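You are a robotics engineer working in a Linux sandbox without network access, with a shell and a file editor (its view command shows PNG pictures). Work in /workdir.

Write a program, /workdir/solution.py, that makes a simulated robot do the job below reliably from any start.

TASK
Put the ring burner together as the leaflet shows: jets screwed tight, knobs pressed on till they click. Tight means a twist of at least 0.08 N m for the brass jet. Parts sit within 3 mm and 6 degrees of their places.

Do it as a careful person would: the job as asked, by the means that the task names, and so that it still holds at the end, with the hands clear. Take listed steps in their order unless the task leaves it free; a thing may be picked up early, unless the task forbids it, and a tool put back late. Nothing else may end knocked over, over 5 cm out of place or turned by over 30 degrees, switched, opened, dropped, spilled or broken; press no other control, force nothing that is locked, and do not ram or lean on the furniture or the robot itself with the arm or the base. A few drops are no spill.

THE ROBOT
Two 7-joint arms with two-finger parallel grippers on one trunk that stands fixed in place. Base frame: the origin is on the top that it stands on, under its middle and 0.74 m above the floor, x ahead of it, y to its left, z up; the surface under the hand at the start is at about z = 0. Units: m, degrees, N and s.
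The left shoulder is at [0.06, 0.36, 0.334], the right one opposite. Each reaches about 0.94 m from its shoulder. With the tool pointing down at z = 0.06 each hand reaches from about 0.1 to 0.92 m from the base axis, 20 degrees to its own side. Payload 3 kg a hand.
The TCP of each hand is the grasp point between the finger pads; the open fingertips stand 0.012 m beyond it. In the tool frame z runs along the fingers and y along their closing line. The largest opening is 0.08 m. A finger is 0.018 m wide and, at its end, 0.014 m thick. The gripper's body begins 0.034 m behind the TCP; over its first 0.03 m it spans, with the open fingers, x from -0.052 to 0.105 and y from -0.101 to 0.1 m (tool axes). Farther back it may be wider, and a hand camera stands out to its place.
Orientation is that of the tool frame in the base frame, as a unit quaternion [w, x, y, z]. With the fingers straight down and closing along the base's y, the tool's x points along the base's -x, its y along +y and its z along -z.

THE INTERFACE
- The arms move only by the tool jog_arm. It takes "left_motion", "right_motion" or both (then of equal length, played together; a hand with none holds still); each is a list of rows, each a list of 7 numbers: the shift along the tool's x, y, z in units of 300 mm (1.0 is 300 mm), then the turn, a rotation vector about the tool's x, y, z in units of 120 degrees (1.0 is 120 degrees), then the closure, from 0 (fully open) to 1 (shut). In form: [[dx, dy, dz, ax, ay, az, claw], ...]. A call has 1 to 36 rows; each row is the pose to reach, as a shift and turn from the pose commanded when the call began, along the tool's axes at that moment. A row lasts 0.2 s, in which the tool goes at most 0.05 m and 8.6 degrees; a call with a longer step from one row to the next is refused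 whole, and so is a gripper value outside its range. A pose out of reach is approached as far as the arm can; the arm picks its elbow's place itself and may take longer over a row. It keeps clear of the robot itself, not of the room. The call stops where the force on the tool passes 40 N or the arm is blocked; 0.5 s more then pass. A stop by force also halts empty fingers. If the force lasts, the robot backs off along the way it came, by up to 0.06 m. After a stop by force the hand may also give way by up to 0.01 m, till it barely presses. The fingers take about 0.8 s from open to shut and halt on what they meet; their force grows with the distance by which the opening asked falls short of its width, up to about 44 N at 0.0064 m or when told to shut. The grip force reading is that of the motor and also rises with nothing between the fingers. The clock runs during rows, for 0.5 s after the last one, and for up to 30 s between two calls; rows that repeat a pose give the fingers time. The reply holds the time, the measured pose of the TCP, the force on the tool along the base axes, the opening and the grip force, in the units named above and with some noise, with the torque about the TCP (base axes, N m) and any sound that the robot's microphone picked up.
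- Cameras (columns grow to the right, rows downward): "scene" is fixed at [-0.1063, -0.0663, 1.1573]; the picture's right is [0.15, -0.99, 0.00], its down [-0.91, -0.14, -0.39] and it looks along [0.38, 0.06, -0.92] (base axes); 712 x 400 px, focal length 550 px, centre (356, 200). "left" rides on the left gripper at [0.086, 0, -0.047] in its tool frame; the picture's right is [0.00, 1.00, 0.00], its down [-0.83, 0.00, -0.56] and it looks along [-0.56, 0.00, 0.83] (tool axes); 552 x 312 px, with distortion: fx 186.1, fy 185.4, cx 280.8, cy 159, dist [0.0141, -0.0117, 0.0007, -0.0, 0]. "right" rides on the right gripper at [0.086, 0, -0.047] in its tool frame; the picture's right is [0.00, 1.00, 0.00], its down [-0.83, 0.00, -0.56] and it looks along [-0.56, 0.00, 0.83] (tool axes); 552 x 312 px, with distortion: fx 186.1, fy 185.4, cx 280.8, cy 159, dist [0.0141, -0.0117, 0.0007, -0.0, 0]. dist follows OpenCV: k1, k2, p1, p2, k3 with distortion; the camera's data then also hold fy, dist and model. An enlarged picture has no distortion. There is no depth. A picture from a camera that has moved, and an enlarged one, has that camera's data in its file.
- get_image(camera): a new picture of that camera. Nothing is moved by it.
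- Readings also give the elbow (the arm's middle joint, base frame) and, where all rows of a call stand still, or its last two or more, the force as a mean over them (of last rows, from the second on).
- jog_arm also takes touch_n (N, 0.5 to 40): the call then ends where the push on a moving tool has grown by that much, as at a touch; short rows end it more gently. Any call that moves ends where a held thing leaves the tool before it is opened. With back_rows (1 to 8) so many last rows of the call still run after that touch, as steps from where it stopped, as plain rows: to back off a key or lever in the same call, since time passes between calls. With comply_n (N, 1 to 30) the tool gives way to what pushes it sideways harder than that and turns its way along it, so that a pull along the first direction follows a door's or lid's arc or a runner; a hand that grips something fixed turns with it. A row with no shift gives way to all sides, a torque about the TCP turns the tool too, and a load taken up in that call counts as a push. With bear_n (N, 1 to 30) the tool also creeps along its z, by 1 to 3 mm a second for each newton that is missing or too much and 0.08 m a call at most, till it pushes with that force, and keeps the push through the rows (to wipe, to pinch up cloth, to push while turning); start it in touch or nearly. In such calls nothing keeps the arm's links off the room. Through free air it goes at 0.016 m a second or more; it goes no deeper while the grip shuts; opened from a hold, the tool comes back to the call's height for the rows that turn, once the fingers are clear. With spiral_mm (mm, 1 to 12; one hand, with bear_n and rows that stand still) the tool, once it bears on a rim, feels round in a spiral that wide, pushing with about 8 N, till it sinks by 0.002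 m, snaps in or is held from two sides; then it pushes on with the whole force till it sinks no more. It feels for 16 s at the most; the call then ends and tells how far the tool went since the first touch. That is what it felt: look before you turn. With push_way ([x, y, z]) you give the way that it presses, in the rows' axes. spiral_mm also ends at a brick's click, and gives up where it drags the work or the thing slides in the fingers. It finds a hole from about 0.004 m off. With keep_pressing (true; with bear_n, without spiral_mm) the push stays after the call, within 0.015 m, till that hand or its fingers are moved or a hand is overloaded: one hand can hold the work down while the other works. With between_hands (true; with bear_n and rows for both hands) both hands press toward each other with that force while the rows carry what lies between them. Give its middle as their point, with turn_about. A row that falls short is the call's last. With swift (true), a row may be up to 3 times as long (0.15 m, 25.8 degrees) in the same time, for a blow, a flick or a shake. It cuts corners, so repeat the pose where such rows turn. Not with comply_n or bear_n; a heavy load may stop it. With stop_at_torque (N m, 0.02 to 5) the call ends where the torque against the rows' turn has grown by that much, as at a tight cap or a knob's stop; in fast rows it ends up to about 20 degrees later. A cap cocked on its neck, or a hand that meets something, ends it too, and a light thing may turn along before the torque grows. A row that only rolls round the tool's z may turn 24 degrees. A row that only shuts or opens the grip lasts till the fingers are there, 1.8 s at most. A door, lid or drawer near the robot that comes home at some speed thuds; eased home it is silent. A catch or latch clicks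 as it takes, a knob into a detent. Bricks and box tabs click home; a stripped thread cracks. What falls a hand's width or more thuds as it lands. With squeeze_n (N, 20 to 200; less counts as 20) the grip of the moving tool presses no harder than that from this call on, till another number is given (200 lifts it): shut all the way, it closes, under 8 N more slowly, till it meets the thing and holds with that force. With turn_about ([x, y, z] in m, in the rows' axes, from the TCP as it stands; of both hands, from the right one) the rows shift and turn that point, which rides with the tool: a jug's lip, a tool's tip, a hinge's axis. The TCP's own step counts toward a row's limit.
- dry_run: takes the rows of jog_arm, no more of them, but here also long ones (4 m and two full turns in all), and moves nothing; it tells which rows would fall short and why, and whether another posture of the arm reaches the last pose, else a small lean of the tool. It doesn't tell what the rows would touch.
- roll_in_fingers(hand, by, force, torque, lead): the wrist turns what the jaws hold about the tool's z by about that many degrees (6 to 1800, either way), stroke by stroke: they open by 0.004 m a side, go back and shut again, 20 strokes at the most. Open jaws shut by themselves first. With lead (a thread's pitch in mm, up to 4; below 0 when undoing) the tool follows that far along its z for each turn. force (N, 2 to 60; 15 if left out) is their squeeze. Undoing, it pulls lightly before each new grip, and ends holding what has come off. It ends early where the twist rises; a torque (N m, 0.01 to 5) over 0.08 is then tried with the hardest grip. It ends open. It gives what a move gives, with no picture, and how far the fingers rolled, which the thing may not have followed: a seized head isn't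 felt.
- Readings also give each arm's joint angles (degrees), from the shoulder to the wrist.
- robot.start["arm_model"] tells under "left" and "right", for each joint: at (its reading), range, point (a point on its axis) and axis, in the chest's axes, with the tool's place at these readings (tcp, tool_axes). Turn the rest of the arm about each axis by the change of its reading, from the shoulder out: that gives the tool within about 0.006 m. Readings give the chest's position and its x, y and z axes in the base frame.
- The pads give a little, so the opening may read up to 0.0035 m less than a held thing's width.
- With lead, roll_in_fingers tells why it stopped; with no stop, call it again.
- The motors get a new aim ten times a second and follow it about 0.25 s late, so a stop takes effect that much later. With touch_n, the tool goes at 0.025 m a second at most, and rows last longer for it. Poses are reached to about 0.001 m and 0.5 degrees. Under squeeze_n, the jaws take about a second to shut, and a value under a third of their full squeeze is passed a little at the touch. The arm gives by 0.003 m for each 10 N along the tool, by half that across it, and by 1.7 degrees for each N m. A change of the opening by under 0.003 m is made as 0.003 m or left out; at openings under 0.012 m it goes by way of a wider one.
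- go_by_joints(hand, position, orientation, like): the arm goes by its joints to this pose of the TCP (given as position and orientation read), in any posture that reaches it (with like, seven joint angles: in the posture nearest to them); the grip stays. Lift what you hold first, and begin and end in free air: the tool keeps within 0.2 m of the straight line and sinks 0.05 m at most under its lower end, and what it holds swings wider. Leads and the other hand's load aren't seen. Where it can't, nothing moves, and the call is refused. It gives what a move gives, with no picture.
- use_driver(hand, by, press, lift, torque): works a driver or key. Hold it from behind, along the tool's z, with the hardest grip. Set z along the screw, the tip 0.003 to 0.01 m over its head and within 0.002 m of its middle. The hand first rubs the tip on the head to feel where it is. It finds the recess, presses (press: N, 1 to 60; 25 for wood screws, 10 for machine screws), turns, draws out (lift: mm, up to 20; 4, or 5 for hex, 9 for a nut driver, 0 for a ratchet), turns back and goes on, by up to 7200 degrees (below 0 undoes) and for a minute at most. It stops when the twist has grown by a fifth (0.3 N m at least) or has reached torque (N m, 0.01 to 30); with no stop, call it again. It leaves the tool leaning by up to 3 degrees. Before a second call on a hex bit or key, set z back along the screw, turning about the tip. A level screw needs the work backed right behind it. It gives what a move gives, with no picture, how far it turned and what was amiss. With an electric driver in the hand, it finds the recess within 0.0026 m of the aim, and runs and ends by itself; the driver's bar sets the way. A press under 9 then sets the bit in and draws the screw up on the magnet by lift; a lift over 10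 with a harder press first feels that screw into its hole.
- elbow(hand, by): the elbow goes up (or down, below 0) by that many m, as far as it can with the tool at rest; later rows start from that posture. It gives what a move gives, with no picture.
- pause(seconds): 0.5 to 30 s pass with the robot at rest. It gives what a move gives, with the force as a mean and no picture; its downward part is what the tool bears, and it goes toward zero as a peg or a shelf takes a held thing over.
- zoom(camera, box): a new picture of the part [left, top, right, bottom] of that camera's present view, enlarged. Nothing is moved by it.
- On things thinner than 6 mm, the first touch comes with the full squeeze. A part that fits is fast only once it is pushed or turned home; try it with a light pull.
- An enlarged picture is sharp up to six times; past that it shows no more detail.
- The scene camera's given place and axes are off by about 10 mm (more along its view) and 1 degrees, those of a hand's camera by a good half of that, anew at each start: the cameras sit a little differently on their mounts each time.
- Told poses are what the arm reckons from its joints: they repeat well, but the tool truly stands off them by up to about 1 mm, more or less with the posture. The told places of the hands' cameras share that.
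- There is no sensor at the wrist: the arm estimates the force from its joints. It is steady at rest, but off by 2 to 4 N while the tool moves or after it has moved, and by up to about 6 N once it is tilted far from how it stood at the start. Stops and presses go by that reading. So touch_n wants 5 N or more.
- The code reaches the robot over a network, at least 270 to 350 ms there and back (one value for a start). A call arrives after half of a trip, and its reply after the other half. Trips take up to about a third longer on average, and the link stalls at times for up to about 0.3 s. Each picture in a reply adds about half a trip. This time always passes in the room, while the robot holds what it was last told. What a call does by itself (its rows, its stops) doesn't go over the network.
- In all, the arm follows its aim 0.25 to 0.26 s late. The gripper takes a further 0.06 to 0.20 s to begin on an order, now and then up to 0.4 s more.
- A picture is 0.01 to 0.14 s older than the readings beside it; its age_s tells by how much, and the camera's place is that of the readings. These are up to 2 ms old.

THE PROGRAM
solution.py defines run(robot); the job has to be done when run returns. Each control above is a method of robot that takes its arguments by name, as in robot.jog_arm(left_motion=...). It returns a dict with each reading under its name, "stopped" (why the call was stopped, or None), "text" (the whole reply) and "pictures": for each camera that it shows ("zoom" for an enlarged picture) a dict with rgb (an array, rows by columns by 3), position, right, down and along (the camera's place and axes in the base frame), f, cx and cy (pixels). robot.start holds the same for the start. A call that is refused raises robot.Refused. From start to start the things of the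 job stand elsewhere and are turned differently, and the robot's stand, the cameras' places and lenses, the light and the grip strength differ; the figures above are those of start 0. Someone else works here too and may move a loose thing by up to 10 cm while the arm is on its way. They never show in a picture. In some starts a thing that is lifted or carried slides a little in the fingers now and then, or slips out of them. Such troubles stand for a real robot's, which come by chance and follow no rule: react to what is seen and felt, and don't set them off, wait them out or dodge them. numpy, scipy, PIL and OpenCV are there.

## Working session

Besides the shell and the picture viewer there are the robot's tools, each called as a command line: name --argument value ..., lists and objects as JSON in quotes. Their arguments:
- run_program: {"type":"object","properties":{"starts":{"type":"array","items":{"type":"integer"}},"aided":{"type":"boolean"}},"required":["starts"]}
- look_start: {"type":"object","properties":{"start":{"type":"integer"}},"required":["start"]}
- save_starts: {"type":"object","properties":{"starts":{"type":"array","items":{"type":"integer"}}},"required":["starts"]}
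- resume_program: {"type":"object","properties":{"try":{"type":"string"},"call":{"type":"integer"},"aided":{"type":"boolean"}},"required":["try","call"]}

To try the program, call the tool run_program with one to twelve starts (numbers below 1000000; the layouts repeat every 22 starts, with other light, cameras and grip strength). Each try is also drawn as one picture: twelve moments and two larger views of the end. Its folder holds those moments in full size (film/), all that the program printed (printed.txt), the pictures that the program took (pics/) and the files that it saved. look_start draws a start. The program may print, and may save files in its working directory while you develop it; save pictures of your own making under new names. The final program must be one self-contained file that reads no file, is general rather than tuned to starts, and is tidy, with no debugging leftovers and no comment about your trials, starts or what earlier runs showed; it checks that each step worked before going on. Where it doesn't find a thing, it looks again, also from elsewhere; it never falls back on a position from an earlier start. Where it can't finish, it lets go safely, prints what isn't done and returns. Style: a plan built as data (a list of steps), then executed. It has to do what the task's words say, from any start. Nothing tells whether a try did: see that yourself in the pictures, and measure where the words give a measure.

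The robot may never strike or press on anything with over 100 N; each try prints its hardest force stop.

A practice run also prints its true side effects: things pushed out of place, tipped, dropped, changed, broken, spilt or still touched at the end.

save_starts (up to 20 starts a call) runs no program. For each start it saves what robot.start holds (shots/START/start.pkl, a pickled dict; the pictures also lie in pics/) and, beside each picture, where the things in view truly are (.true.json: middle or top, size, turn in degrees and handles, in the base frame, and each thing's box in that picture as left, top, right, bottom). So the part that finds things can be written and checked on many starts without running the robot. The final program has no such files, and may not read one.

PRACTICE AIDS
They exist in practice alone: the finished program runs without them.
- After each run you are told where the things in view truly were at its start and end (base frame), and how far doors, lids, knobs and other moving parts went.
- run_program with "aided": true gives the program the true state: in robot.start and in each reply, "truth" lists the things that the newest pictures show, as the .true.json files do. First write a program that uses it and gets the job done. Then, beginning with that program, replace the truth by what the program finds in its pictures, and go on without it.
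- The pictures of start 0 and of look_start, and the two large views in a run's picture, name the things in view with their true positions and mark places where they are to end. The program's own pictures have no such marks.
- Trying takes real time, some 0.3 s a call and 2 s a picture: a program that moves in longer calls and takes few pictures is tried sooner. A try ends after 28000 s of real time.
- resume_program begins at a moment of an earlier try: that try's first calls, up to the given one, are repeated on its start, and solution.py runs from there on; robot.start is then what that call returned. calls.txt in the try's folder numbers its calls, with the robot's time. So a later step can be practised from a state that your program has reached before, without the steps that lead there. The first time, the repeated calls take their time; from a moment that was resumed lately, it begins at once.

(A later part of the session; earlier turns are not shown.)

```bash
cd /workdir && ls && wc -l src/*.py && cat tmp/mon.txt | tail -20
```

```text
data
dev.py
ed.py
exp1.py
exp16.py
exp2.py
exp3.py
exp4.py
exp5.py
exp6.py
fake.py
hook.py
kin.py
lg
mk.py
mon.sh
pics
plan.sh
runs
shots
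solution.py
src
start0
tmp
vdev.py
vw
xl.py
   296 src/a_geometry.py
    56 src/b_shapes.py
   122 src/c_kinematics.py
   282 src/d_vision.py
   132 src/e_arm.py
   253 src/f_room.py
   142 src/g_search.py
   252 src/h_moves.py
   405 src/i_job.py
    74 src/j_plan.py
  2014 total
USER %CPU %MEM TIME COMMAND  
root 0.3 0.3 0:21 /process_api --firecracker-init --addr
root 0.3 0.0 0:20 [kdamond.0]  
03:05:26
USER %CPU %MEM TIME COMMAND  
root 0.3 0.3 0:21 /process_api --firecracker-init --addr
root 0.2 0.0 0:20 [kdamond.0]  
03:07:26
USER %CPU %MEM TIME COMMAND  
root 0.3 0.3 0:22 /process_api --firecracker-init --addr
root 0.3 0.0 0:20 [kdamond.0]  
root 0.0 0.0 0:00 [kworker/0:1-mm_percpu_wq]  
root 0.0 0.0 0:01 [kworker/1:1-mm_percpu_wq]  
```

```bash
cd /workdir && cat src/i_job.py src/j_plan.py
```

```text
# ---------------------------------------------------------------- doing the job

ATTEMPTS = 8
# Camera points for each arm, round by round, from which the whole table is looked over.
SURVEYS = [([(0.31, y, 0.38) for y in (0.48, 0.24, 0.0)], [(0.31, y, 0.38) for y in (-0.64, -0.42, -0.2)]),
           ([(0.42, y, 0.36) for y in (0.56, 0.34, 0.12)], [(0.42, y, 0.36) for y in (-0.54, -0.32, -0.1)]),
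           ([(0.24, y, 0.36) for y in (0.6, 0.1, -0.14)], [(0.24, y, 0.36) for y in (-0.6, -0.1, 0.14)])]
# Camera points in the frame's axes (mm) from which each camera is calibrated, and what they must take in.
CALIBRATION_EYES = [(-170, 0, 190), (-60, -130, 190), (-60, 130, 190), (60, 0, 210), (-60, 0, 230)]
CALIBRATION_SIGHTS = [(0, -85, 30), (0, 85, 30), (-155, -45, 40), (-155, 45, 40), (15, 0, 30)]


class Job:
    def __init__(self, robot, plan):
        self.room, self.plan = Room(robot), {step.name: step for step in plan}
        self.done = {}
        self.surveys = itertools.cycle(SURVEYS)
        self.latest = None

    def seat(self, step):
        return self.room.frame @ step.seat

    def planner(self, kind, *left_out):
        """A planner for the next step that needs a part of that kind."""
        step = next(step for step in self.plan.values() if step.kind is kind and step.name not in self.done)
        return Planner(self.room, kind, self.seat(step), self.room.bodies(*left_out))

    # ------------------------------------------------------------ looking

    def sweep(self, arm, eyes):
        views = []
        for eye in eyes:
            try:
                self.room.station(arm, np.array(eye), [(x, eye[1] + y, 0) for x in (0.09, 0.6) for y in (-0.2, 0.2)])
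            except Setback as setback:
                print(f"A view is left out: {setback}.")
                continue
            views += [arm.look([(x + a, eye[1] + y + b, BOARD_TOP) for a in (-0.14, 0.14) for b in (-0.12, 0.12)], 0)
                      for x in (0.21, 0.47) for y in (-0.1, 0.1)]
        return views

    def calibrate_cameras(self):
        frames, sights = [], apply(self.room.frame, np.array(CALIBRATION_SIGHTS) * MM)
        for arm in self.room.arms[::-1]:
            views = []
            for eye in CALIBRATION_EYES:
                self.room.station(arm, apply(self.room.frame, np.array(eye) * MM), sights)
                views.append(arm.look(sights, 0))
            frames.append(calibrate(arm, views, self.room.frame))
        self.room.board = self.room.frame = blend(*frames, [0.5])[0]

    def explain_known(self, views, *left_out):
        room = self.room
        for view in views:
            for shape, T in room.fixtures[1:] + [(LEAFLET, room.board)] + view.hand:
                view.explain(shape, T, list(view.colours))
            view.explain(BOARD, room.board)
            view.explain(FRAME, room.frame, ["black"])
            view.explain(FITTINGS, room.frame, ["brass"])
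        for thing in room.things:
            if thing.T is not None and thing not in left_out:
                explain(views, thing.kind, thing.T)

    def take_stock(self):
        """Looks over the table until the frame and all parts that aren't fitted yet are found."""
        room, views = self.room, []
        missing = Counter(step.kind for step in self.plan.values() if step.name not in self.done)
        for survey in itertools.islice(self.surveys, len(SURVEYS)):
            fresh = [view for arm, eyes in zip(room.arms, survey) for view in self.sweep(arm, eyes)]
            if room.frame is None:
                room.board = room.frame = find_frame(fresh)
                if room.frame is None:
                    continue
                self.calibrate_cameras()
            if not views:
                room.things = list(self.done.values())
            self.explain_known(fresh)
            views += fresh
            for kind in filter(missing.get, KINDS.values()):
                for T in search(kind, missing[kind], views, TABLE, room.bodies()):
                    room.things.append(Thing(kind, T))
                    missing[kind] -= 1
                    if kind.shape is SUPPORT and T[2, 2] > 0.95 and not self.done:
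                        room.holders.append(resting(HOLDER, swing(T[:3, 2], Z) @ T[:3, :3], np.r_[T[:2, 3], BOARD_TOP]))
            if not any(missing.values()):
                return

    def find(self, arm, thing, border, reach):
        """Looks for a loose part within so many cells of where it was; tells whether it is there."""
        view = arm.look(apply(thing.T, thing.kind.shape.creases[0]), border * MM)
        self.explain_known([view], thing)
        places = apply(thing.T, thing.kind.shape.middle)[:2] + CELL * square(reach)
        for thing.T in search(thing.kind, 1, [view], places, self.room.bodies(thing), thing.T):
            return True
        return False

    def spot(self, arm, thing):
        """Finds a loose part afresh: from where the hand is, else from higher up."""
        if self.find(arm, thing, 12, 1) or self.find(arm, thing, 90, 5):
            return
        ground = thing.T[:3, 3] * (1, 1, 0)
        for aside in (-0.05, 0, 0.3), (0.05, 0.06, 0.28), (0.14, -0.05, 0.28):
            with suppress(Setback):
                self.room.station(arm, ground + aside, ground + np.c_[0.13 * square(1), np.zeros(9)])
                if self.find(arm, thing, 120, 6):
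                    return
        thing.T = None
        raise Setback(f"the {thing.kind.name} is not where it was")

    def measure_held(self, arm):
        """Finds how the held part sits in the fingers; it counts as unmoved unless the picture says otherwise."""
        shape, expected, axes = arm.held.kind.shape, arm.T @ arm.held_at, arm.T[:3, :3]
        views = [arm.look(apply(expected, shape.creases[0]), 15 * MM)]
        T = fit(shape, expected, views, certainty((0.6, 0.6, 0.5), 1, axes), reaches=(2, 1.2, 0.7, 0.4))[0]
        options = [(max(1.15 * agreement(shape, T, views)[0], 0.15), T)]
        for slid, swung in itertools.product((0, 6), (0, -15, 15)):
            start = shifted(turned(expected, turn(axes[:, 1], swung), arm.T[:3, 3]), -slid * MM * Z)
            T = fit(shape, start, views, certainty((3, 0.6, 3), (2, 6, 1), axes), reaches=(5, 3, 2, 1.2, 0.7, 0.4))[0]
            options.append((agreement(shape, T, views)[0], T))
        arm.held_at = inverse(arm.T) @ max(options, key=lambda option: option[0])[1]

    def measure_seat(self, arm, step):
        """Finds the step's seat from close by."""
        room, seat = self.room, self.seat(step)
        views = [arm.look(apply(seat, step.kind.shape.creases[0]), border * MM) for border in (15, 90)]
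        load = [(arm.held.kind.shape, arm.T @ arm.held_at)] if arm.held else []
        frame = fit(FRAME, room.frame, views, certainty(1, 0.15), room.bodies(FRAME) + load)[0]
        shifts = []
        for name in filter(self.done.get, step.mates):
            mate, due = self.done[name], frame @ self.plan[name].seat
            T = fit(mate.kind.shape, pose(due[:3, 3], mate.T[:3, :3]), views, certainty((1, 1, 0.3), 0.2),
                    room.bodies(mate) + load)[0]
            shifts.append(T[:3, 3] - due[:3, 3])
        return shifted(pose((frame @ step.seat)[:3, 3], seat[:3, :3]), np.mean(shifts, axis=0) if shifts else 0)

    # ------------------------------------------------------------ handling

    def loose(self, kind=None):
        return [thing for thing in self.room.things
                if kind in (None, thing.kind) and not thing.fitted and thing.T is not None]

    def taking(self, things):
        """The best move that takes one of the things on its way to a seat, and that thing."""
        for way in Planner.direct, Planner.indirect:
            options = [(way(self.planner(thing.kind, thing), thing.T), thing) for thing in things]
            if any(move for move, _ in options):
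                return min(options, key=lambda option: option[0].cost if option[0] else np.inf)
        return None, None

    def in_the_way(self, things):
        """A loose part that can be taken, and without which one of the things could."""
        for thing in things:
            others = sorted(self.loose(), key=lambda other: clearance(apply(thing.T, thing.kind.shape.skin()),
                                                                      [(other.kind.shape, other.T)]))
            for other in [other for other in others if other not in things][:3]:
                planner = self.planner(thing.kind, thing, other)
                if (planner.direct(thing.T) or planner.indirect(thing.T)) and self.taking([other])[0]:
                    return other
        return None

    def choose(self, step):
        """The part to take next for the step, and the move that takes it."""
        if any(thing.T is None for thing in self.room.things) or not self.loose(step.kind):
            self.take_stock()
        things = self.loose(step.kind)
        if not things:
            raise Setback(f"no {step.kind.name} was found")
        things = [thing for thing in things if self.off_seat(step, thing.T)[0] < 25] or things
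        move, thing = self.taking(things)
        if move is None and (other := self.in_the_way(things)):
            move, thing = self.taking([other])
        if move is None:
            things[0].T = None
            raise Setback(f"the fingers can't get at a {step.kind.name}")
        return move, thing

    def off_seat(self, step, T):
        """How many mm a part at T is beside its seat and over it."""
        way = (T[:3, 3] - self.seat(step)[:3, 3]) / MM
        return np.hypot(*way[:2]), way[2]

    def approach(self, move):
        self.latest = move
        if not close(move.arm.T, move.hover, 15, 12):
            self.room.travel(move.arm, move.q, None if move.arm.held else move.gap)

    def followed(self, move, thing, before):
        """The move taken along with a part that is seen close to where it was thought to be, or None."""
        middle = apply(before, thing.kind.shape.middle)
        R = swing(before[:3, 2], thing.T[:3, 2]) if thing.kind.turns == ALL_ROUND else thing.T[:3, :3] @ before[:3, :3].T
        final = shifted(turned(move.final, R, middle), apply(thing.T, thing.kind.shape.middle) - middle)
        clear = np.isfinite(hand_costs(final[None], move.gap, self.room.bodies(thing), least=0)[0])
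        return nudged(move, final) if clear else None

    def pick(self, step):
        """Closes a hand on the handiest part for the step, and gives its arm."""
        move, thing = self.choose(step)
        for _ in range(6):
            before = thing.T
            self.approach(move)
            self.spot(move.arm, thing)
            if followed := self.followed(move, thing, before):
                self.approach(followed)
                self.grasp(followed, thing)
                return move.arm
            move = self.taking([thing])[0]
            if move is None:
                raise Setback(f"the fingers can't get at that {thing.kind.name}")
        raise Setback(f"the {thing.kind.name} is not seen the same way twice")

    def grasp(self, move, thing):
        arm = move.arm
        if abs(arm.gap - move.gap) > 2 * MM:
            arm.set_gap(move.gap)
        arm.glide(move.hover)
        arrived = arm.can_reach(move.final) and arm.creep(move.final)
        if arrived:
            arm.set_gap(0)
        if not arrived or not move.width - 5 * MM < arm.gap < move.width + np.clip(move.gap - move.width - 7 * MM, 2.5 * MM, 8 * MM):
            arm.set_gap(move.gap)
            arm.glide(move.hover, 10 * MM)
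            raise Setback(f"the fingers did not get round the {thing.kind.name}")
        miss = apply(inverse(move.final), arm.T[:3, 3]) * (1, 0, 1)
        arm.held, arm.held_at, arm.held_width = thing, shifted(move.held_at, -miss), move.width
        thing.T = None

    def lift(self, arm):
        arm.glide(shifted(arm.aim, 35 * MM * Z), 10 * MM)

    def let_go(self, arm, gap):
        """Opens the fingers and draws the hand back."""
        thing, arm.held = arm.held, None
        thing.T = arm.T @ arm.held_at
        arm.set_gap(gap)
        clear = shifted(arm.T, -22 * MM * arm.T[:3, 2])
        with suppress(Shortfall):
            arm.glide(clear, 8 * MM)
            arm.glide(shifted(clear, max(40, thing.kind.entry - thing.kind.stop + 10) * MM * Z), 15 * MM)

    def set_down(self, arm, anyhow=True):
        """Puts the held part on a free spot, upright if it can, and looks how it has come to rest."""
        thing, skin = arm.held, arm.held.kind.shape.skin()
        self.measure_held(arm)
        move, aim = self.planner(thing.kind).parking(arm, anyhow)
        if move is None:
            raise Setback(f"there is no place to set the {thing.kind.name} down")
        self.approach(move)
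        floor = apply(move.final @ move.held_at, skin)[:, 2].min()
        self.measure_held(arm)
        final = shifted(move.final, (floor - apply(move.final @ arm.held_at, skin)[:, 2].min()) * Z)
        if arm.creep(shifted(final, 3 * MM * Z)):
            arm.creep(shifted(final, -0.3 * MM * Z), MM)
        self.let_go(arm, move.gap)
        thing.T = come_to_rest(thing.kind, thing.T, aim)
        self.spot(arm, thing)

    def seating(self, arm):
        return self.planner(arm.held.kind).seating(arm, arm.q, arm.held_at, arm.held_width)

    def bring(self, arm, step):
        """Carries the held part to just over its seat; gives the move that seats it, or None where none does."""
        move = self.seating(arm)
        for _ in range(4):
            if move is None:
                return None
            self.approach(move)
            self.measure_held(arm)
            move = nudged(move, move.final @ move.held_at @ inverse(arm.held_at))
            if move and np.isfinite(seating_costs(step.kind, move.final[None], move.gap, self.room.bodies(), -2.5)[0]):
                correction = self.measure_seat(arm, step)[:3, 3] - self.seat(step)[:3, 3]
                move = move._replace(final=shifted(move.final, correction))
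                arm.glide(shifted(move.hover, correction))
                if not arm.can_reach(move.final):
                    raise Setback(f"the {arm.name} arm can't reach the seat of the {step.name}")
                above = shifted(move.final, (step.kind.entry + 3) * MM * Z)
                arm.glide(above, 8 * MM)
                arm.trim(above)
                return move
            move = self.seating(arm)
        raise Setback(f"the {step.kind.name} does not keep still in the fingers")

    # ------------------------------------------------------------ fastening

    @staticmethod
    def short_of(arm, move):
        return (arm.T[2, 3] - move.final[2, 3]) / MM

    def lower(self, arm, step, move, depth):
        """Lowers the held part until it rests at most so many mm over its seat, feeling for the way in if need be."""
        for options in {}, {}, {"spiral_mm": 3}, {"spiral_mm": 5}:
            arm.bear(-Z, 10, 1 if options else 1.2 + max(self.short_of(arm, move), 0) / 12, **options)
            if self.short_of(arm, move) <= depth:
                return
        raise Setback(f"the {step.name} stays {self.short_of(arm, move):.0f} mm over its seat")

    def set_in(self, arm, step, move):
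        self.lower(arm, step, move, step.kind.stop + 2)
        self.let_go(arm, move.gap)

    def slip_over(self, arm, step, move):
        end = shifted(move.final, step.kind.stop * MM * Z)
        arm.creep(shifted(move.final, (step.kind.entry - 12) * MM * Z), 2 * MM)
        if self.short_of(arm, move) > step.kind.entry - 10 or not arm.creep(end):
            self.lower(arm, step, move, step.kind.stop + 8)
        self.let_go(arm, move.gap)

    def screw(self, arm, step, move):
        self.lower(arm, step, move, 6.8)
        thing, tight = arm.held, False
        thing.T, arm.held = self.room.frame @ step.seat, None
        for _ in range(3):
            if not tight:
                reply = arm.call("roll_in_fingers", hand=arm.name, by=1800, force=15, torque=0.12, lead=1.0)
                tight = "rose to the torque" in reply["text"]
        arm.held = thing
        self.let_go(arm, max(arm.gap, move.gap))
        if not tight:
            raise Setback(f"the {step.name} did not come tight")

    def press(self, arm, step, move):
        self.lower(arm, step, move, step.kind.entry - 2)
        clicked = any("click" in arm.bear(-Z, force, 2)["text"] for force in (20, 30))
        self.let_go(arm, move.gap)
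        if not clicked:
            raise Setback(f"the {step.name} did not click")

    def sits(self, step, thing, seat, views):
        """Whether the views show the part on its seat; it counts as seated unless it clearly looks otherwise."""
        shape, bodies = step.kind.shape, self.room.bodies(thing)
        seated = pose(seat[:3, 3], swing(thing.T[:3, 2], seat[:3, 2]) @ thing.T[:3, :3])
        T = fit(shape, seated, views, certainty((0.5, 0.5, 0.2), (0.5, 0.5, 2)), bodies)[0]
        options = [(1.3 * agreement(shape, T, views, bodies)[0], T)]
        for height in np.arange(0, step.kind.entry + 4, 5):
            T = fit(shape, shifted(seated, height * MM * Z), views, certainty((0.7, 0.7, 3), 3), bodies)[0]
            options.append((agreement(shape, T, views, bodies)[0], T))
        share, thing.T = max(options, key=lambda option: option[0])
        return share > 0.2 and close(thing.T, seated, 2.8, 180) and angle(thing.T[:3, 2], Z) < 5

    def check(self, arm, step, thing):
        """Looks whether the part sits on its seat, in doubt also from elsewhere."""
        seat, views = self.measure_seat(arm, step), []
        points = apply(seat, step.kind.shape.creases[0])
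        for aside in None, (-0.13, 0, 0.17), (0, -0.13 * np.sign(seat[1, 3]), 0.17):
            if aside:
                self.room.station(arm, seat[:3, 3] + aside, points[::20])
            views.append(arm.look(points, 15 * MM))
            if self.sits(step, thing, seat, views[-2:]):
                thing.fitted, self.done[step.name] = True, thing
                return
        raise Setback(f"the {step.name} does not sit right")

    # ------------------------------------------------------------ one step

    def holding(self):
        return next((arm for arm in self.room.arms if arm.held), None)

    def begun(self, arm, step):
        """The move that goes on with a part which was taken where it already sits in its mates, or None."""
        T = arm.T @ arm.held_at
        beside, over = self.off_seat(step, T)
        if arm.held.kind is step.kind and beside < 2.5 and over < step.kind.entry and angle(T[:3, 2], Z) < 5:
            return self.latest._replace(final=shifted(arm.T, -over * MM * Z))
        return None

    def fit_part(self, step):
        for _ in range(6):
            arm, move = self.holding(), None
            if arm is None:
                arm = self.pick(step)
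                if not (move := self.begun(arm, step)):
                    self.lift(arm)
            thing = arm.held
            if thing.kind is step.kind and (move := move or self.bring(arm, step)):
                step.fasten(self, arm, step, move)
                return self.check(arm, step, thing)
            self.set_down(arm)
        raise Setback(f"the {step.kind.name} can't be got into a grip that seats it")

    def carry_out(self, step):
        self.room.shunned.clear()
        for attempt in range(ATTEMPTS):
            try:
                if self.holding() and attempt % 3 == 2:
                    self.room.rise(self.holding())
                    self.set_down(self.holding(), anyhow=False)
                self.fit_part(step)
                return print(f"The {step.name} is in place.")
            except Setback as setback:
                print(f"The {step.name} needs another go: {setback}.")
                self.room.shunned += [self.latest] if self.latest else []
        raise Setback(f"the {step.name} could not be fitted")

    def withdraw(self):
        """Puts down whatever is still held and takes the hands up."""
        for _ in range(3):
            try:
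                for arm in self.room.arms:
                    if arm.held:
                        self.room.rise(arm)
                        self.set_down(arm)
                    self.room.rise(arm)
                return
            except Setback as setback:
                print(f"Withdrawing needs another go: {setback}.")
                self.room.shunned += [self.latest] if self.latest else []
# ---------------------------------------------------------------- the plan (lengths in mm, angles in degrees)

ALL_ROUND = tuple(range(0, 360, 15))
# A family of grips: the width between the pads, how far over the part's foot the fingertips may end, how far the tool
# may lean off the part's axis, the turns about that axis at which it may come, how far off the axis, its own turns, and
# its openings: the room that an open finger leaves, and how far the closing fingers sweep the part along.
Grip = namedtuple("Grip", "width tips leans approaches sides skews openings",
                  defaults=((0,), ALL_ROUND, (0,), (0,), ((5, 0), (2.5, 0))))


def leaning(width, tips, approaches=ALL_ROUND):
    return tuple(Grip(width, tips, leans, approaches) for leans in ((0,), (-15, 15), (-30, 30)))


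@dataclass(frozen=True, eq=False)
class Kind:
    name: str
    shape: Shape
    colour: str
    grips: tuple                        # the better ones first
    entry: float                        # the height over its seat at which it begins to meet its mates
    turns: tuple = ALL_ROUND            # the turns about its axis at which it sits right
    stop: float = 0                     # the height over its seat below which the hand can't follow it
    slack: float = 7                    # how far the fingers open to let it go there
    steady: float = 26                  # set down within this tilt, it comes to rest the right way
    sway: float = ANY_SWAY              # how far it may tilt on the way
    reversible: bool = False
    attitudes: tuple = SMALL_ATTITUDES


RING = dict(grips=(Grip(45, (5,), sides=(-68, 68)),), slack=3.5, sway=8, attitudes=RING_ATTITUDES)
KINDS = {kind.name: kind for kind in [
    Kind("flame ring", FLAME_RING, "brass", entry=6, stop=2, **RING),
    Kind("flame cap", CAP, "brass", (Grip(56, (5.5,)),), entry=5, stop=1.5, slack=3),
    Kind("collar", COLLAR, "copper", leaning(43.6, (2, 7, 11)), entry=60, stop=17, reversible=True),
    Kind("knob", KNOB, "red", leaning(33.5, (2, 6, 10)), entry=12),
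    Kind("jet", JET, "brass", (Grip(17, (2,)),), entry=8.5),
    Kind("burner ring", BURNER_RING, "grey", entry=7.5, turns=(0, 180), **RING),
    Kind("tube", TUBE, "grey", leaning(36, (30, 18, 8)), entry=32),
    Kind("cup", CUP, "grey", leaning(56, (2, 7, 10)), entry=7.5),
    Kind("pan support", SUPPORT, "black", (*leaning(10, (66,), (180,)), Grip(10, (66,), (0, -15, 15), (0,)),
                                           Grip(21, (36,), (-65, -55, -45, 45, 55, 65), (90, 270))),
         entry=27, turns=(0,), steady=0, attitudes=FLAT_ATTITUDES)]}

# A step fastens a part of a kind on its seat in the frame, where it rests on the parts of the steps named as mates.
Step = namedtuple("Step", "name kind seat mates fasten")


def build_plan():
    studs = dict(zip(("middle", "right", "left"), STUDS))
    rows = [(f"{side} jet", "jet", mm(*at, 28), (), Job.screw) for side, at in studs.items()]
    rows += [(f"{side} tube", "tube", mm(*at, 20), (), Job.set_in) for side, at in studs.items()]
    rows += [(f"{side} collar", "collar", mm(*at, 23), (f"{side} tube",), Job.slip_over) for side, at in studs.items()]
    rows += [("cup", "cup", mm(z=75.4), ("middle tube",), Job.set_in),
             ("burner ring", "burner ring", mm(z=75.4), ("right tube", "left tube"), Job.set_in),
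             ("flame ring", "flame ring", mm(z=87.4), ("burner ring",), Job.set_in),
             ("flame cap", "flame cap", mm(z=87.7), ("cup",), Job.set_in)]
    rows += [(f"pan support {number}", "pan support", at @ mm(z=35), (), Job.set_in)
             for number, at in enumerate(SOCKETS, 1)]
    rows += [(f"{side} knob", "knob", mm(*at, 36), (), Job.press) for side, at in zip(("right", "left"), STEMS)]
    return [Step(name, KINDS[kind], seat, mates, fasten) for name, kind, seat, mates, fasten in rows]


def run(robot):
    plan = build_plan()
    job = Job(robot, plan)
    try:
        for step in plan:
            job.carry_out(step)
    except Setback as setback:
        print(f"Stopped: {setback}.")
    job.withdraw()
    undone = [step.name for step in plan if step.name not in job.done]
    print(f"Not done: {', '.join(undone)}." if undone else "The burner is put together.")
```

```bash
cd /workdir && cat src/e_arm.py src/f_room.py
```

```text
# ---------------------------------------------------------------- one arm

FULL_GAP = 80 * MM
PICTURE_SIZE, PICTURE_CENTRE, PICTURE_FOCUS = np.array([552, 312]), np.array([280.8, 159]), 186


class Setback(Exception):
    """A step did not come out as planned."""


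class Refusal(Setback):
    """The robot refused a call and did not move."""


class Shortfall(Setback):
    """A move ended short of its goal."""


def hindrance(reply):
    """What kept a move from its end, or None."""
    if reply["stopped"]:
        return reply["stopped"].split(" (the")[0]
    return "out of reach" if "out of reach" in reply["text"] else None


class Arm:
    """T is the tool's measured pose, aim its commanded one, and held_at a held part's pose in the tool's frame."""

    def __init__(self, robot, name):
        self.robot, self.name = robot, name
        self.links = Linkage(robot.start["arm_model"][name], robot.start["chest position"])
        self.mount = np.eye(4)
        self.held = self.held_at = self.held_width = None
        self.read(robot.start)
        self.closure = float(np.clip(1 - self.gap / FULL_GAP, 0, 1))

    def read(self, reply):
        w, *xyz = reply[f"{self.name}_orientation"]
        self.T = self.aim = pose(reply[f"{self.name}_position"], Rotation.from_quat([*xyz, w]).as_matrix())
        self.q = np.radians(reply[f"{self.name}_joint angles"]) * self.links.signs
        self.gap = reply[f"{self.name}_finger_gap"]
        self.force = np.array(reply[f"{self.name}_contact_force"])

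    def call(self, control, goal=None, **arguments):
        """Runs a control that should end at the goal, and watches over the held part."""
        gap = self.gap
        try:
            reply = getattr(self.robot, control)(**arguments)
        except self.robot.Refused as refusal:
            raise Refusal(f"{control} was refused: {refusal}") from None
        self.read(reply)
        if goal is not None and not hindrance(reply) and close(self.T, goal, 1.6, 1.2):
            self.aim = goal
        if self.held and ("left the tool" in (reply["stopped"] or "") or self.gap < gap - 6 * MM):
            lost, self.held = self.held, None
            raise Setback(f"the {lost.kind.name} slipped out of the fingers")
        return reply

    def require(self, goal, reply):
        if hindrance(reply) or not close(self.T, goal, 15, 8):
            raise Shortfall(f"the {self.name} arm did not arrive ({hindrance(reply) or 'it ended elsewhere'})")

    def motion(self, path):
        steps = [np.eye(4) if T is self.aim else inverse(self.aim) @ T for T in path]
        return {f"{self.name}_motion": [
            [*map(float, step[:3, 3] / 0.3), *map(float, np.degrees(spin_vector(step[:3, :3])) / 120), self.closure]
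            for step in steps]}

    def jog(self, path, **options):
        return self.call("jog_arm", None if "bear_n" in options else path[-1], **self.motion(path), **options)

    def can_reach(self, goal):
        return "fall short" not in self.robot.dry_run(**self.motion(between(self.aim, goal)))["text"]

    def glide(self, goal, step=30 * MM, step_degrees=5.0):
        """Moves along the straight way to the goal, easing in and out."""
        distance, degrees = apart(self.aim, goal)
        count = int(np.ceil(1.5 * max(distance / step, degrees / step_degrees, 0.1)))
        path = blend(self.aim, goal, (1 - np.cos(np.pi * np.arange(1, count + 1) / count)) / 2)
        for first in range(0, count, 36):
            self.require(path[first:first + 36][-1], self.jog(path[first:first + 36]))

    def creep(self, goal, step=5 * MM):
        """Moves slowly to the goal and stops at a touch; tells whether it got there."""
        self.jog(between(self.aim, goal, step, 2)[:36], touch_n=10)
        return apart(self.T, goal)[0] < 3 * MM

    def trim(self, goal):
        """Makes up for the sag under a load."""
        for _ in range(2):
            if not close(self.T, goal, 0.9, 0.5):
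                self.jog(blend(self.aim, goal @ inverse(self.T) @ self.aim, [0.8]))

    def bear(self, way, force, seconds, **options):
        """Pushes along a direction of the room with that force, for so long."""
        return self.jog([self.aim] * min(36, int(seconds / 0.2) + 1), bear_n=force,
                        push_way=(way @ self.aim[:3, :3]).tolist(), **options)

    def swing(self, q, halvings=3):
        """Moves straight in the joints' space into the posture q, in legs that keep the tool near a straight line."""
        poses = self.links.tool(np.linspace(self.q, q, 9))
        goal, way = poses[-1], poses[:, :3, 3]
        bulge = np.linalg.norm(way - np.linspace(way[0], way[-1], 9), axis=1).max()
        if bulge < 0.17 and way[:, 2].min() > way[[0, -1], 2].min() - 0.035 or not halvings:
            *xyz, w = map(float, Rotation.from_matrix(goal[:3, :3]).as_quat())
            try:
                return self.require(goal, self.call(
                    "go_by_joints", goal, hand=self.name, position=goal[:3, 3].tolist(), orientation=[w, *xyz],
                    like=np.degrees(q * self.links.signs).tolist()))
            except Refusal:
                if not halvings:
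                    raise
        for stop in (self.q + q) / 2, q:
            self.swing(stop, halvings - 1)

    def set_gap(self, gap):
        self.closure = float(np.clip(1 - gap / FULL_GAP, 0, 1))
        self.jog([self.aim])

    def pixels(self, points, T=None):
        """Where the points lie in the hand camera's whole picture with the tool at T."""
        seen = apply(inverse((self.T if T is None else T) @ CAMERA @ self.mount), points)
        return PICTURE_CENTRE + PICTURE_FOCUS * seen[..., :2] / np.maximum(seen[..., 2:], 10 * MM)

    def look(self, points, border):
        """An enlarged picture that takes in the points and a border around them."""
        around = np.reshape(points, (-1, 1, 3)) + border * np.vstack([np.eye(3), -np.eye(3)])
        pixels = np.clip(self.pixels(around.reshape(-1, 3)), 0, PICTURE_SIZE)
        half = PICTURE_SIZE / 2 * max(1 / 6, *np.ptp(pixels, axis=0) / PICTURE_SIZE)
        middle = np.clip((pixels.min(0) + pixels.max(0)) / 2, half, PICTURE_SIZE - half)
        box = [int(round(edge)) for edge in (*middle - half, *middle + half)]
        return View(self.robot.zoom(camera=self.name, box=box)["pictures"]["zoom"], self)
# ---------------------------------------------------------------- keeping clear

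FAR = 40 * MM
TRAVEL_HEIGHT = 0.17
ANY_SWAY = 90
# The left arm's posture out of the way, with its shoulder turned to leave room in front, and an easy one.
PARKED, EASY = (-12, -16, 78, 128, 16, 56, 0), np.radians([0, 0, 0, 130, 0, 50, 0])
# Joint moves that leave a downward tool's orientation about as it is.
LEVEL_MOVES = np.array([(1, 0, 0, 0, 0, 0, 1), (0, 1, 0, -1, 0, 0, 0), (0, 0, 0, 1, 0, -1, 0)])
WALL = Shape([block(705, 900, -1500, 1500, 0, 1500), block(640, 900, 480, 1500, 70, 260)], step=100)
UNSEEN = Shape([Prism([[(520, 0), (680, 280), (800, 280), (800, 0)]], (-700, 700), ON_EDGE)], step=100)
POLE = Shape([block(-100, 92, -28, 28, 60, 128), Lathe([(0, 0), (48, 0), (48, 110), (42, 110), (42, 950), (0, 950)])],
             step=30)
FOOT = Shape([Prism([[(74, -40), (74, 40), (25, 97), (-20, 97), (-155, 75), (-155, -75), (-20, -97), (25, -97)]],
                    (0, 18)), Lathe([(0, 0), (70, 0), (58, 100), (56, 200), (0, 200)])], step=20)

# The robot keeps its hands out of this space around each foot.
BARRED = Shape([Lathe([(0, 0), (100, 0), (100, 130), (94, 200), (0, 200)])], step=20)


def clearance(points, bodies, radii=0.0):
    """The least distance, up to FAR, from each set of points or balls to the placed shapes."""
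    sets = points.reshape(-1, *points.shape[-2:])
    radii, gaps = np.broadcast_to(radii, sets.shape[1]), np.full(len(sets), FAR)
    axes = np.ascontiguousarray(sets.transpose(2, 0, 1))
    low, high = axes.min(2), axes.max(2)
    for shape, T in bodies:
        middle = apply(T, shape.middle)[:, None]
        reach = (np.abs(T[:3, :3]) @ shape.half + radii.max() + FAR)[:, None]
        rows = np.flatnonzero(((low < middle + reach) & (high > middle - reach)).all(0))
        if len(rows):
            row, point = np.nonzero((np.abs(axes[:, rows] - middle[..., None]) < reach[..., None]).all(0))
            np.minimum.at(gaps, rows[row], shape.distance(apply(inverse(T), sets[rows[row], point])) - radii[point])
    return gaps.reshape(points.shape[:-2])


def finger_points(gap):
    return np.vstack([apply(T, FINGER.skin(3.5 * MM)) for T in finger_places(gap)])


def finger_corners(gap):
    return np.array(list(itertools.product((-9 * MM, 9 * MM), (-gap / 2, gap / 2), (12 * MM,))))


@dataclass(eq=False)
class Thing:
    """A part; it has no pose while it is held or lost."""
    kind: "Kind"
    T: np.ndarray
    fitted: bool = False


class Room:
    """The two arms among everything that they must not hit."""

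    def __init__(self, robot):
        self.arms = [Arm(robot, "left"), Arm(robot, "right")]
        self.fixtures = [(WALL, np.eye(4)), (POLE, np.eye(4))]
        self.fixtures += [(FOOT, pose(arm.links.shoulder * (1, 1, 0))) for arm in self.arms]
        self.barred = [(BARRED, T) for _, T in self.fixtures[2:]]
        self.board = self.frame = None
        self.holders, self.things = [], []
        self.shunned = []

    def other(self, arm):
        return self.arms[arm is self.arms[0]]

    def bodies(self, *left_out):
        if self.frame is None:
            return self.fixtures + [(UNSEEN, np.eye(4))]
        return (self.fixtures + [(LEAFLET, self.board), (BOARD, self.board)] + [(FRAME, self.frame)][FRAME in left_out:]
                + [(HOLDER, T) for T in self.holders]
                + [(thing.kind.shape, thing.T) for thing in self.things if thing.T is not None and thing not in left_out])

    @staticmethod
    def parked(arm):
        return np.radians(PARKED) * np.where(np.arange(7) % 2, 1, arm.links.side)

    def is_parked(self, arm):
        return close(arm.T, arm.links.tool(self.parked(arm)), 30, 15)

    def arm_clearance(self, arm, q, beside=None):
        """How far the links keep from the room, from each other and from the other arm in the posture beside."""
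        balls = arm.links.balls(q)
        moving = BALL_LINK >= 1
        links = moving & ~HAND_BALLS
        other = self.other(arm)
        if beside is None:
            beside = other.q if self.is_parked(other) else self.parked(other)
        across = np.linalg.norm(balls[:, moving, None] - other.links.balls(beside), axis=-1)
        across -= BALL_RADIUS[moving, None] + BALL_RADIUS + BALL_MARGIN
        return np.min([arm.links.own_clearance(balls), across.min((1, 2)),
                       clearance(balls[:, links], self.bodies(), BALL_RADIUS[links]),
                       (balls[:, links, 2] - BALL_RADIUS[links]).min(1) - 20 * MM], axis=0)

    def postures(self, arm, targets):
        """The easiest posture for each target and its cost, which is infinite where there is none."""
        q, reached = arm.links.postures(targets)
        play, stretch = arm.links.play(q), np.maximum(1.5 - q[..., 3], 0)
        twist = np.abs(q[..., [2, 4]]).sum(2) + 0.2 * np.abs(q[..., 6] - (arm.links.low[6] + arm.links.high[6]) / 2)
        ease = np.where(reached & (play > 4) & (stretch < 0.7), twist + 8 * stretch + 3 * np.maximum(1 - play / 20, 0), np.inf)
        ranks, costs = ease.argsort(1).argsort(1), np.full(ease.shape, np.inf)
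        for first, last in (0, 1), (1, 5), (5, 24):
            tried = (ranks >= first) & (ranks < last) & (ease < costs.min(1, keepdims=True))
            if tried.any():
                room = self.arm_clearance(arm, q[tried])
                costs[tried] = np.where(room > 8 * MM, ease[tried] + 3 * (1 - room / FAR), np.inf)
        return q[np.arange(len(q)), costs.argmin(1)], costs.min(1)

    def follow(self, arm, q, targets):
        """The postures near q that reach the targets, and which of them do so with room to spare."""
        q, reached = arm.links.follow(q, targets)
        return q, reached & (arm.links.play(q) > 4) & (self.arm_clearance(arm, q) > 8 * MM)

    def passage(self, arm):
        load = (arm.held.kind, arm.held_at) if arm.held else ()
        return Passage(self, arm, self.bodies() + self.barred, arm.gap, *load, beside=self.other(arm).q)

    def rise(self, arm):
        """Takes the hand up to travelling height, by feel where no way is known to be clear."""
        q = self.passage(arm).raised(arm.q)
        if q is None:
            arm.creep(shifted(arm.T, 60 * MM * Z))
        elif q is not arm.q:
            with suppress(Shortfall):
                arm.glide(arm.links.tool(q))

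    def cross(self, arm, q):
        """Takes the raised arm over everything and down into the posture q."""
        passage = self.passage(arm)
        stops = passage.route(arm.q, q)
        if stops is None:
            legs = passage.route(arm.q, self.parked(arm)), passage.route(self.parked(arm), q)
            if None in legs:
                raise Setback(f"the {arm.name} arm finds no clear way")
            stops = legs[0] + legs[1]
        for stop in stops:
            arm.swing(stop)
        if stops[-1] is not q:
            arm.glide(arm.links.tool(q), 20 * MM)

    def travel(self, arm, q, gap=None):
        """Takes the arm to the posture q, with the other one out of the way; empty fingers go to the gap."""
        other = self.other(arm)
        if not self.is_parked(other):
            self.rise(other)
            self.cross(other, self.parked(other))
        regrip = gap is not None and abs(gap - arm.gap) > 2 * MM
        if np.abs(q - arm.q).max() < 0.35 and not regrip:
            if self.passage(arm).straight(arm.q, arm.links.tool(q)) is not None:
                return arm.glide(arm.links.tool(q), 15 * MM)
        self.rise(arm)
        if regrip:
            arm.set_gap(gap)
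        self.cross(arm, q)

    def station(self, arm, eye, points):
        """Brings the hand camera to the eye point, turned so that it sees the points past the fingers."""
        turns = [pointing_down(yaw, tilt) for yaw in range(0, 360, 15) for tilt in (-35, -25, -15, 0, 15, 30)]
        poses = np.array([pose(eye - R @ CAMERA[:3, 3], R) for R in turns])
        spread = np.array([np.abs((arm.pixels(points, T) - (280, 120)) / (260, 120)).max() for T in poses])
        poses, spread = poses[np.argsort(spread)[:48]], np.sort(spread)[:48]
        q, costs = self.postures(arm, poses)
        costs += 6 * spread
        costs[clearance(apply(poses, self.passage(arm).points), self.bodies()) < 20 * MM] = np.inf
        if not np.isfinite(costs.min()):
            raise Setback(f"the {arm.name} camera can't get there")
        self.travel(arm, q[costs.argmin()], FULL_GAP)


class Passage:
    """Ways for one arm past the bodies, with its fingers at the gap and maybe a part of some kind between them."""

    def __init__(self, room, arm, bodies, gap, kind=None, held_at=None, beside=None):
        self.room, self.arm, self.links, self.bodies, self.beside = room, arm, arm.links, bodies, beside
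        load = [apply(held_at, kind.shape.skin()[::2])] if kind else []
        self.points = np.vstack([PALM.skin(10 * MM), finger_points(gap)[::2], *load])
        self.sway = kind.sway if kind else ANY_SWAY

    def leeway(self, q, thin=1):
        """For each posture how far the links and the hand keep from things, and the hand from the table."""
        hand = apply(self.links.tool(q), self.points[::thin])
        return np.c_[self.room.arm_clearance(self.arm, q, self.beside), clearance(hand, self.bodies),
                     hand[..., 2].min(1) - TRAVEL_HEIGHT + 45 * MM]

    def tilts(self, q):
        return np.degrees(np.arccos(np.clip(-self.links.tool(q)[:, 2, 2], -1, 1)))

    def straight(self, q, goal):
        """The posture in which a straight move from q to the goal ends, or None where that way isn't clear."""
        postures = self.links.trace(q, between(self.links.tool(q), goal, 15 * MM))
        if postures is None or self.links.play(postures).min() < min(2, self.links.play(q) - 2):
            return None
        leeway = self.leeway(postures)[:, :2]
        return postures[-1] if np.all(leeway > np.minimum(leeway[0], 8 * MM) - 3 * MM) else None

    def raised(self, q):
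        """The posture at or near travelling height that a straight move from q leads to, or None."""
        T = self.links.tool(q)
        outward = unit((T[:3, 3] - self.links.shoulder) * (1, 1, 0))
        for less, lean in itertools.product((0, 40 * MM), (0, 0.3, -0.3, 0.7)):
            rise = TRAVEL_HEIGHT - less - apply(T, self.points)[:, 2].min()
            end = q if rise < 5 * MM else self.straight(q, shifted(T, rise * (Z + lean * outward)))
            if end is not None:
                return end
        return None

    def route(self, start, end):
        """Postures to swing through from the posture start to over the posture end, or None."""
        end = self.raised(end)
        if start is None or end is None:
            return None
        ends = np.array([start, end])
        spare, steepest = self.leeway(ends, 3), self.tilts(ends).max() + self.sway

        def free(q):
            needed = (spare - 3 * MM + 15 * MM * np.abs(q[:, None] - ends).max(2, keepdims=True)).min(1)
            return ((self.leeway(q, 3) > np.minimum(needed, 20 * MM)).all(1) & (self.tilts(q) < steepest)
                    & (self.links.play(q) > 1))

        def linked(a, b):
            return bool(free(np.linspace(a, b, int(np.degrees(np.abs(b - a).max()) / 4) + 3)[1:-1]).all())

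        return [end] if linked(start, end) else detour(start, end, free, linked, len(self.room.shunned))


def detour(start, end, free, linked, seed):
    """A short chain of linked postures from start (left out) to end, sought among free ones drawn by chance."""
    chance, count = np.random.default_rng(seed), 500
    stops = start + (end - start) * (chance.uniform(-0.1, 1.1, (count, 1)) + chance.normal(0, 0.2, (count, 7))).clip(0, 1)
    stops[:, 1:6] += chance.uniform(-0.2, 1.2, (count, 1)).clip(0, 1) * (EASY - stops)[:, 1:6]
    stops += chance.normal(0, 0.2, (count, len(LEVEL_MOVES))) @ LEVEL_MOVES
    stops = np.vstack([start, end, stops[free(stops)][:150]])
    lengths = 0.5 + cdist(stops, stops)
    lengths[0, 1] = lengths[1, 0] = np.inf
    tried = set()
    while len(tried) < 400:
        before = dijkstra(lengths, indices=0, return_predecessors=True)[1]
        chain = [1]
        while chain[0] > 0:
            chain.insert(0, before[chain[0]])
        if chain[0] < 0:
            return None
        for a, b in sorted(zip(chain, chain[1:]), key=min):
            if (a, b) not in tried and not linked(stops[a], stops[b]):
                lengths[a, b] = lengths[b, a] = np.inf
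                lengths[max(a, b)] *= 1.05
            tried.add((a, b))
            if np.isinf(lengths[a, b]):
                break
        else:
            return list(stops[chain[1:-1]]) + [end]
    return None
```

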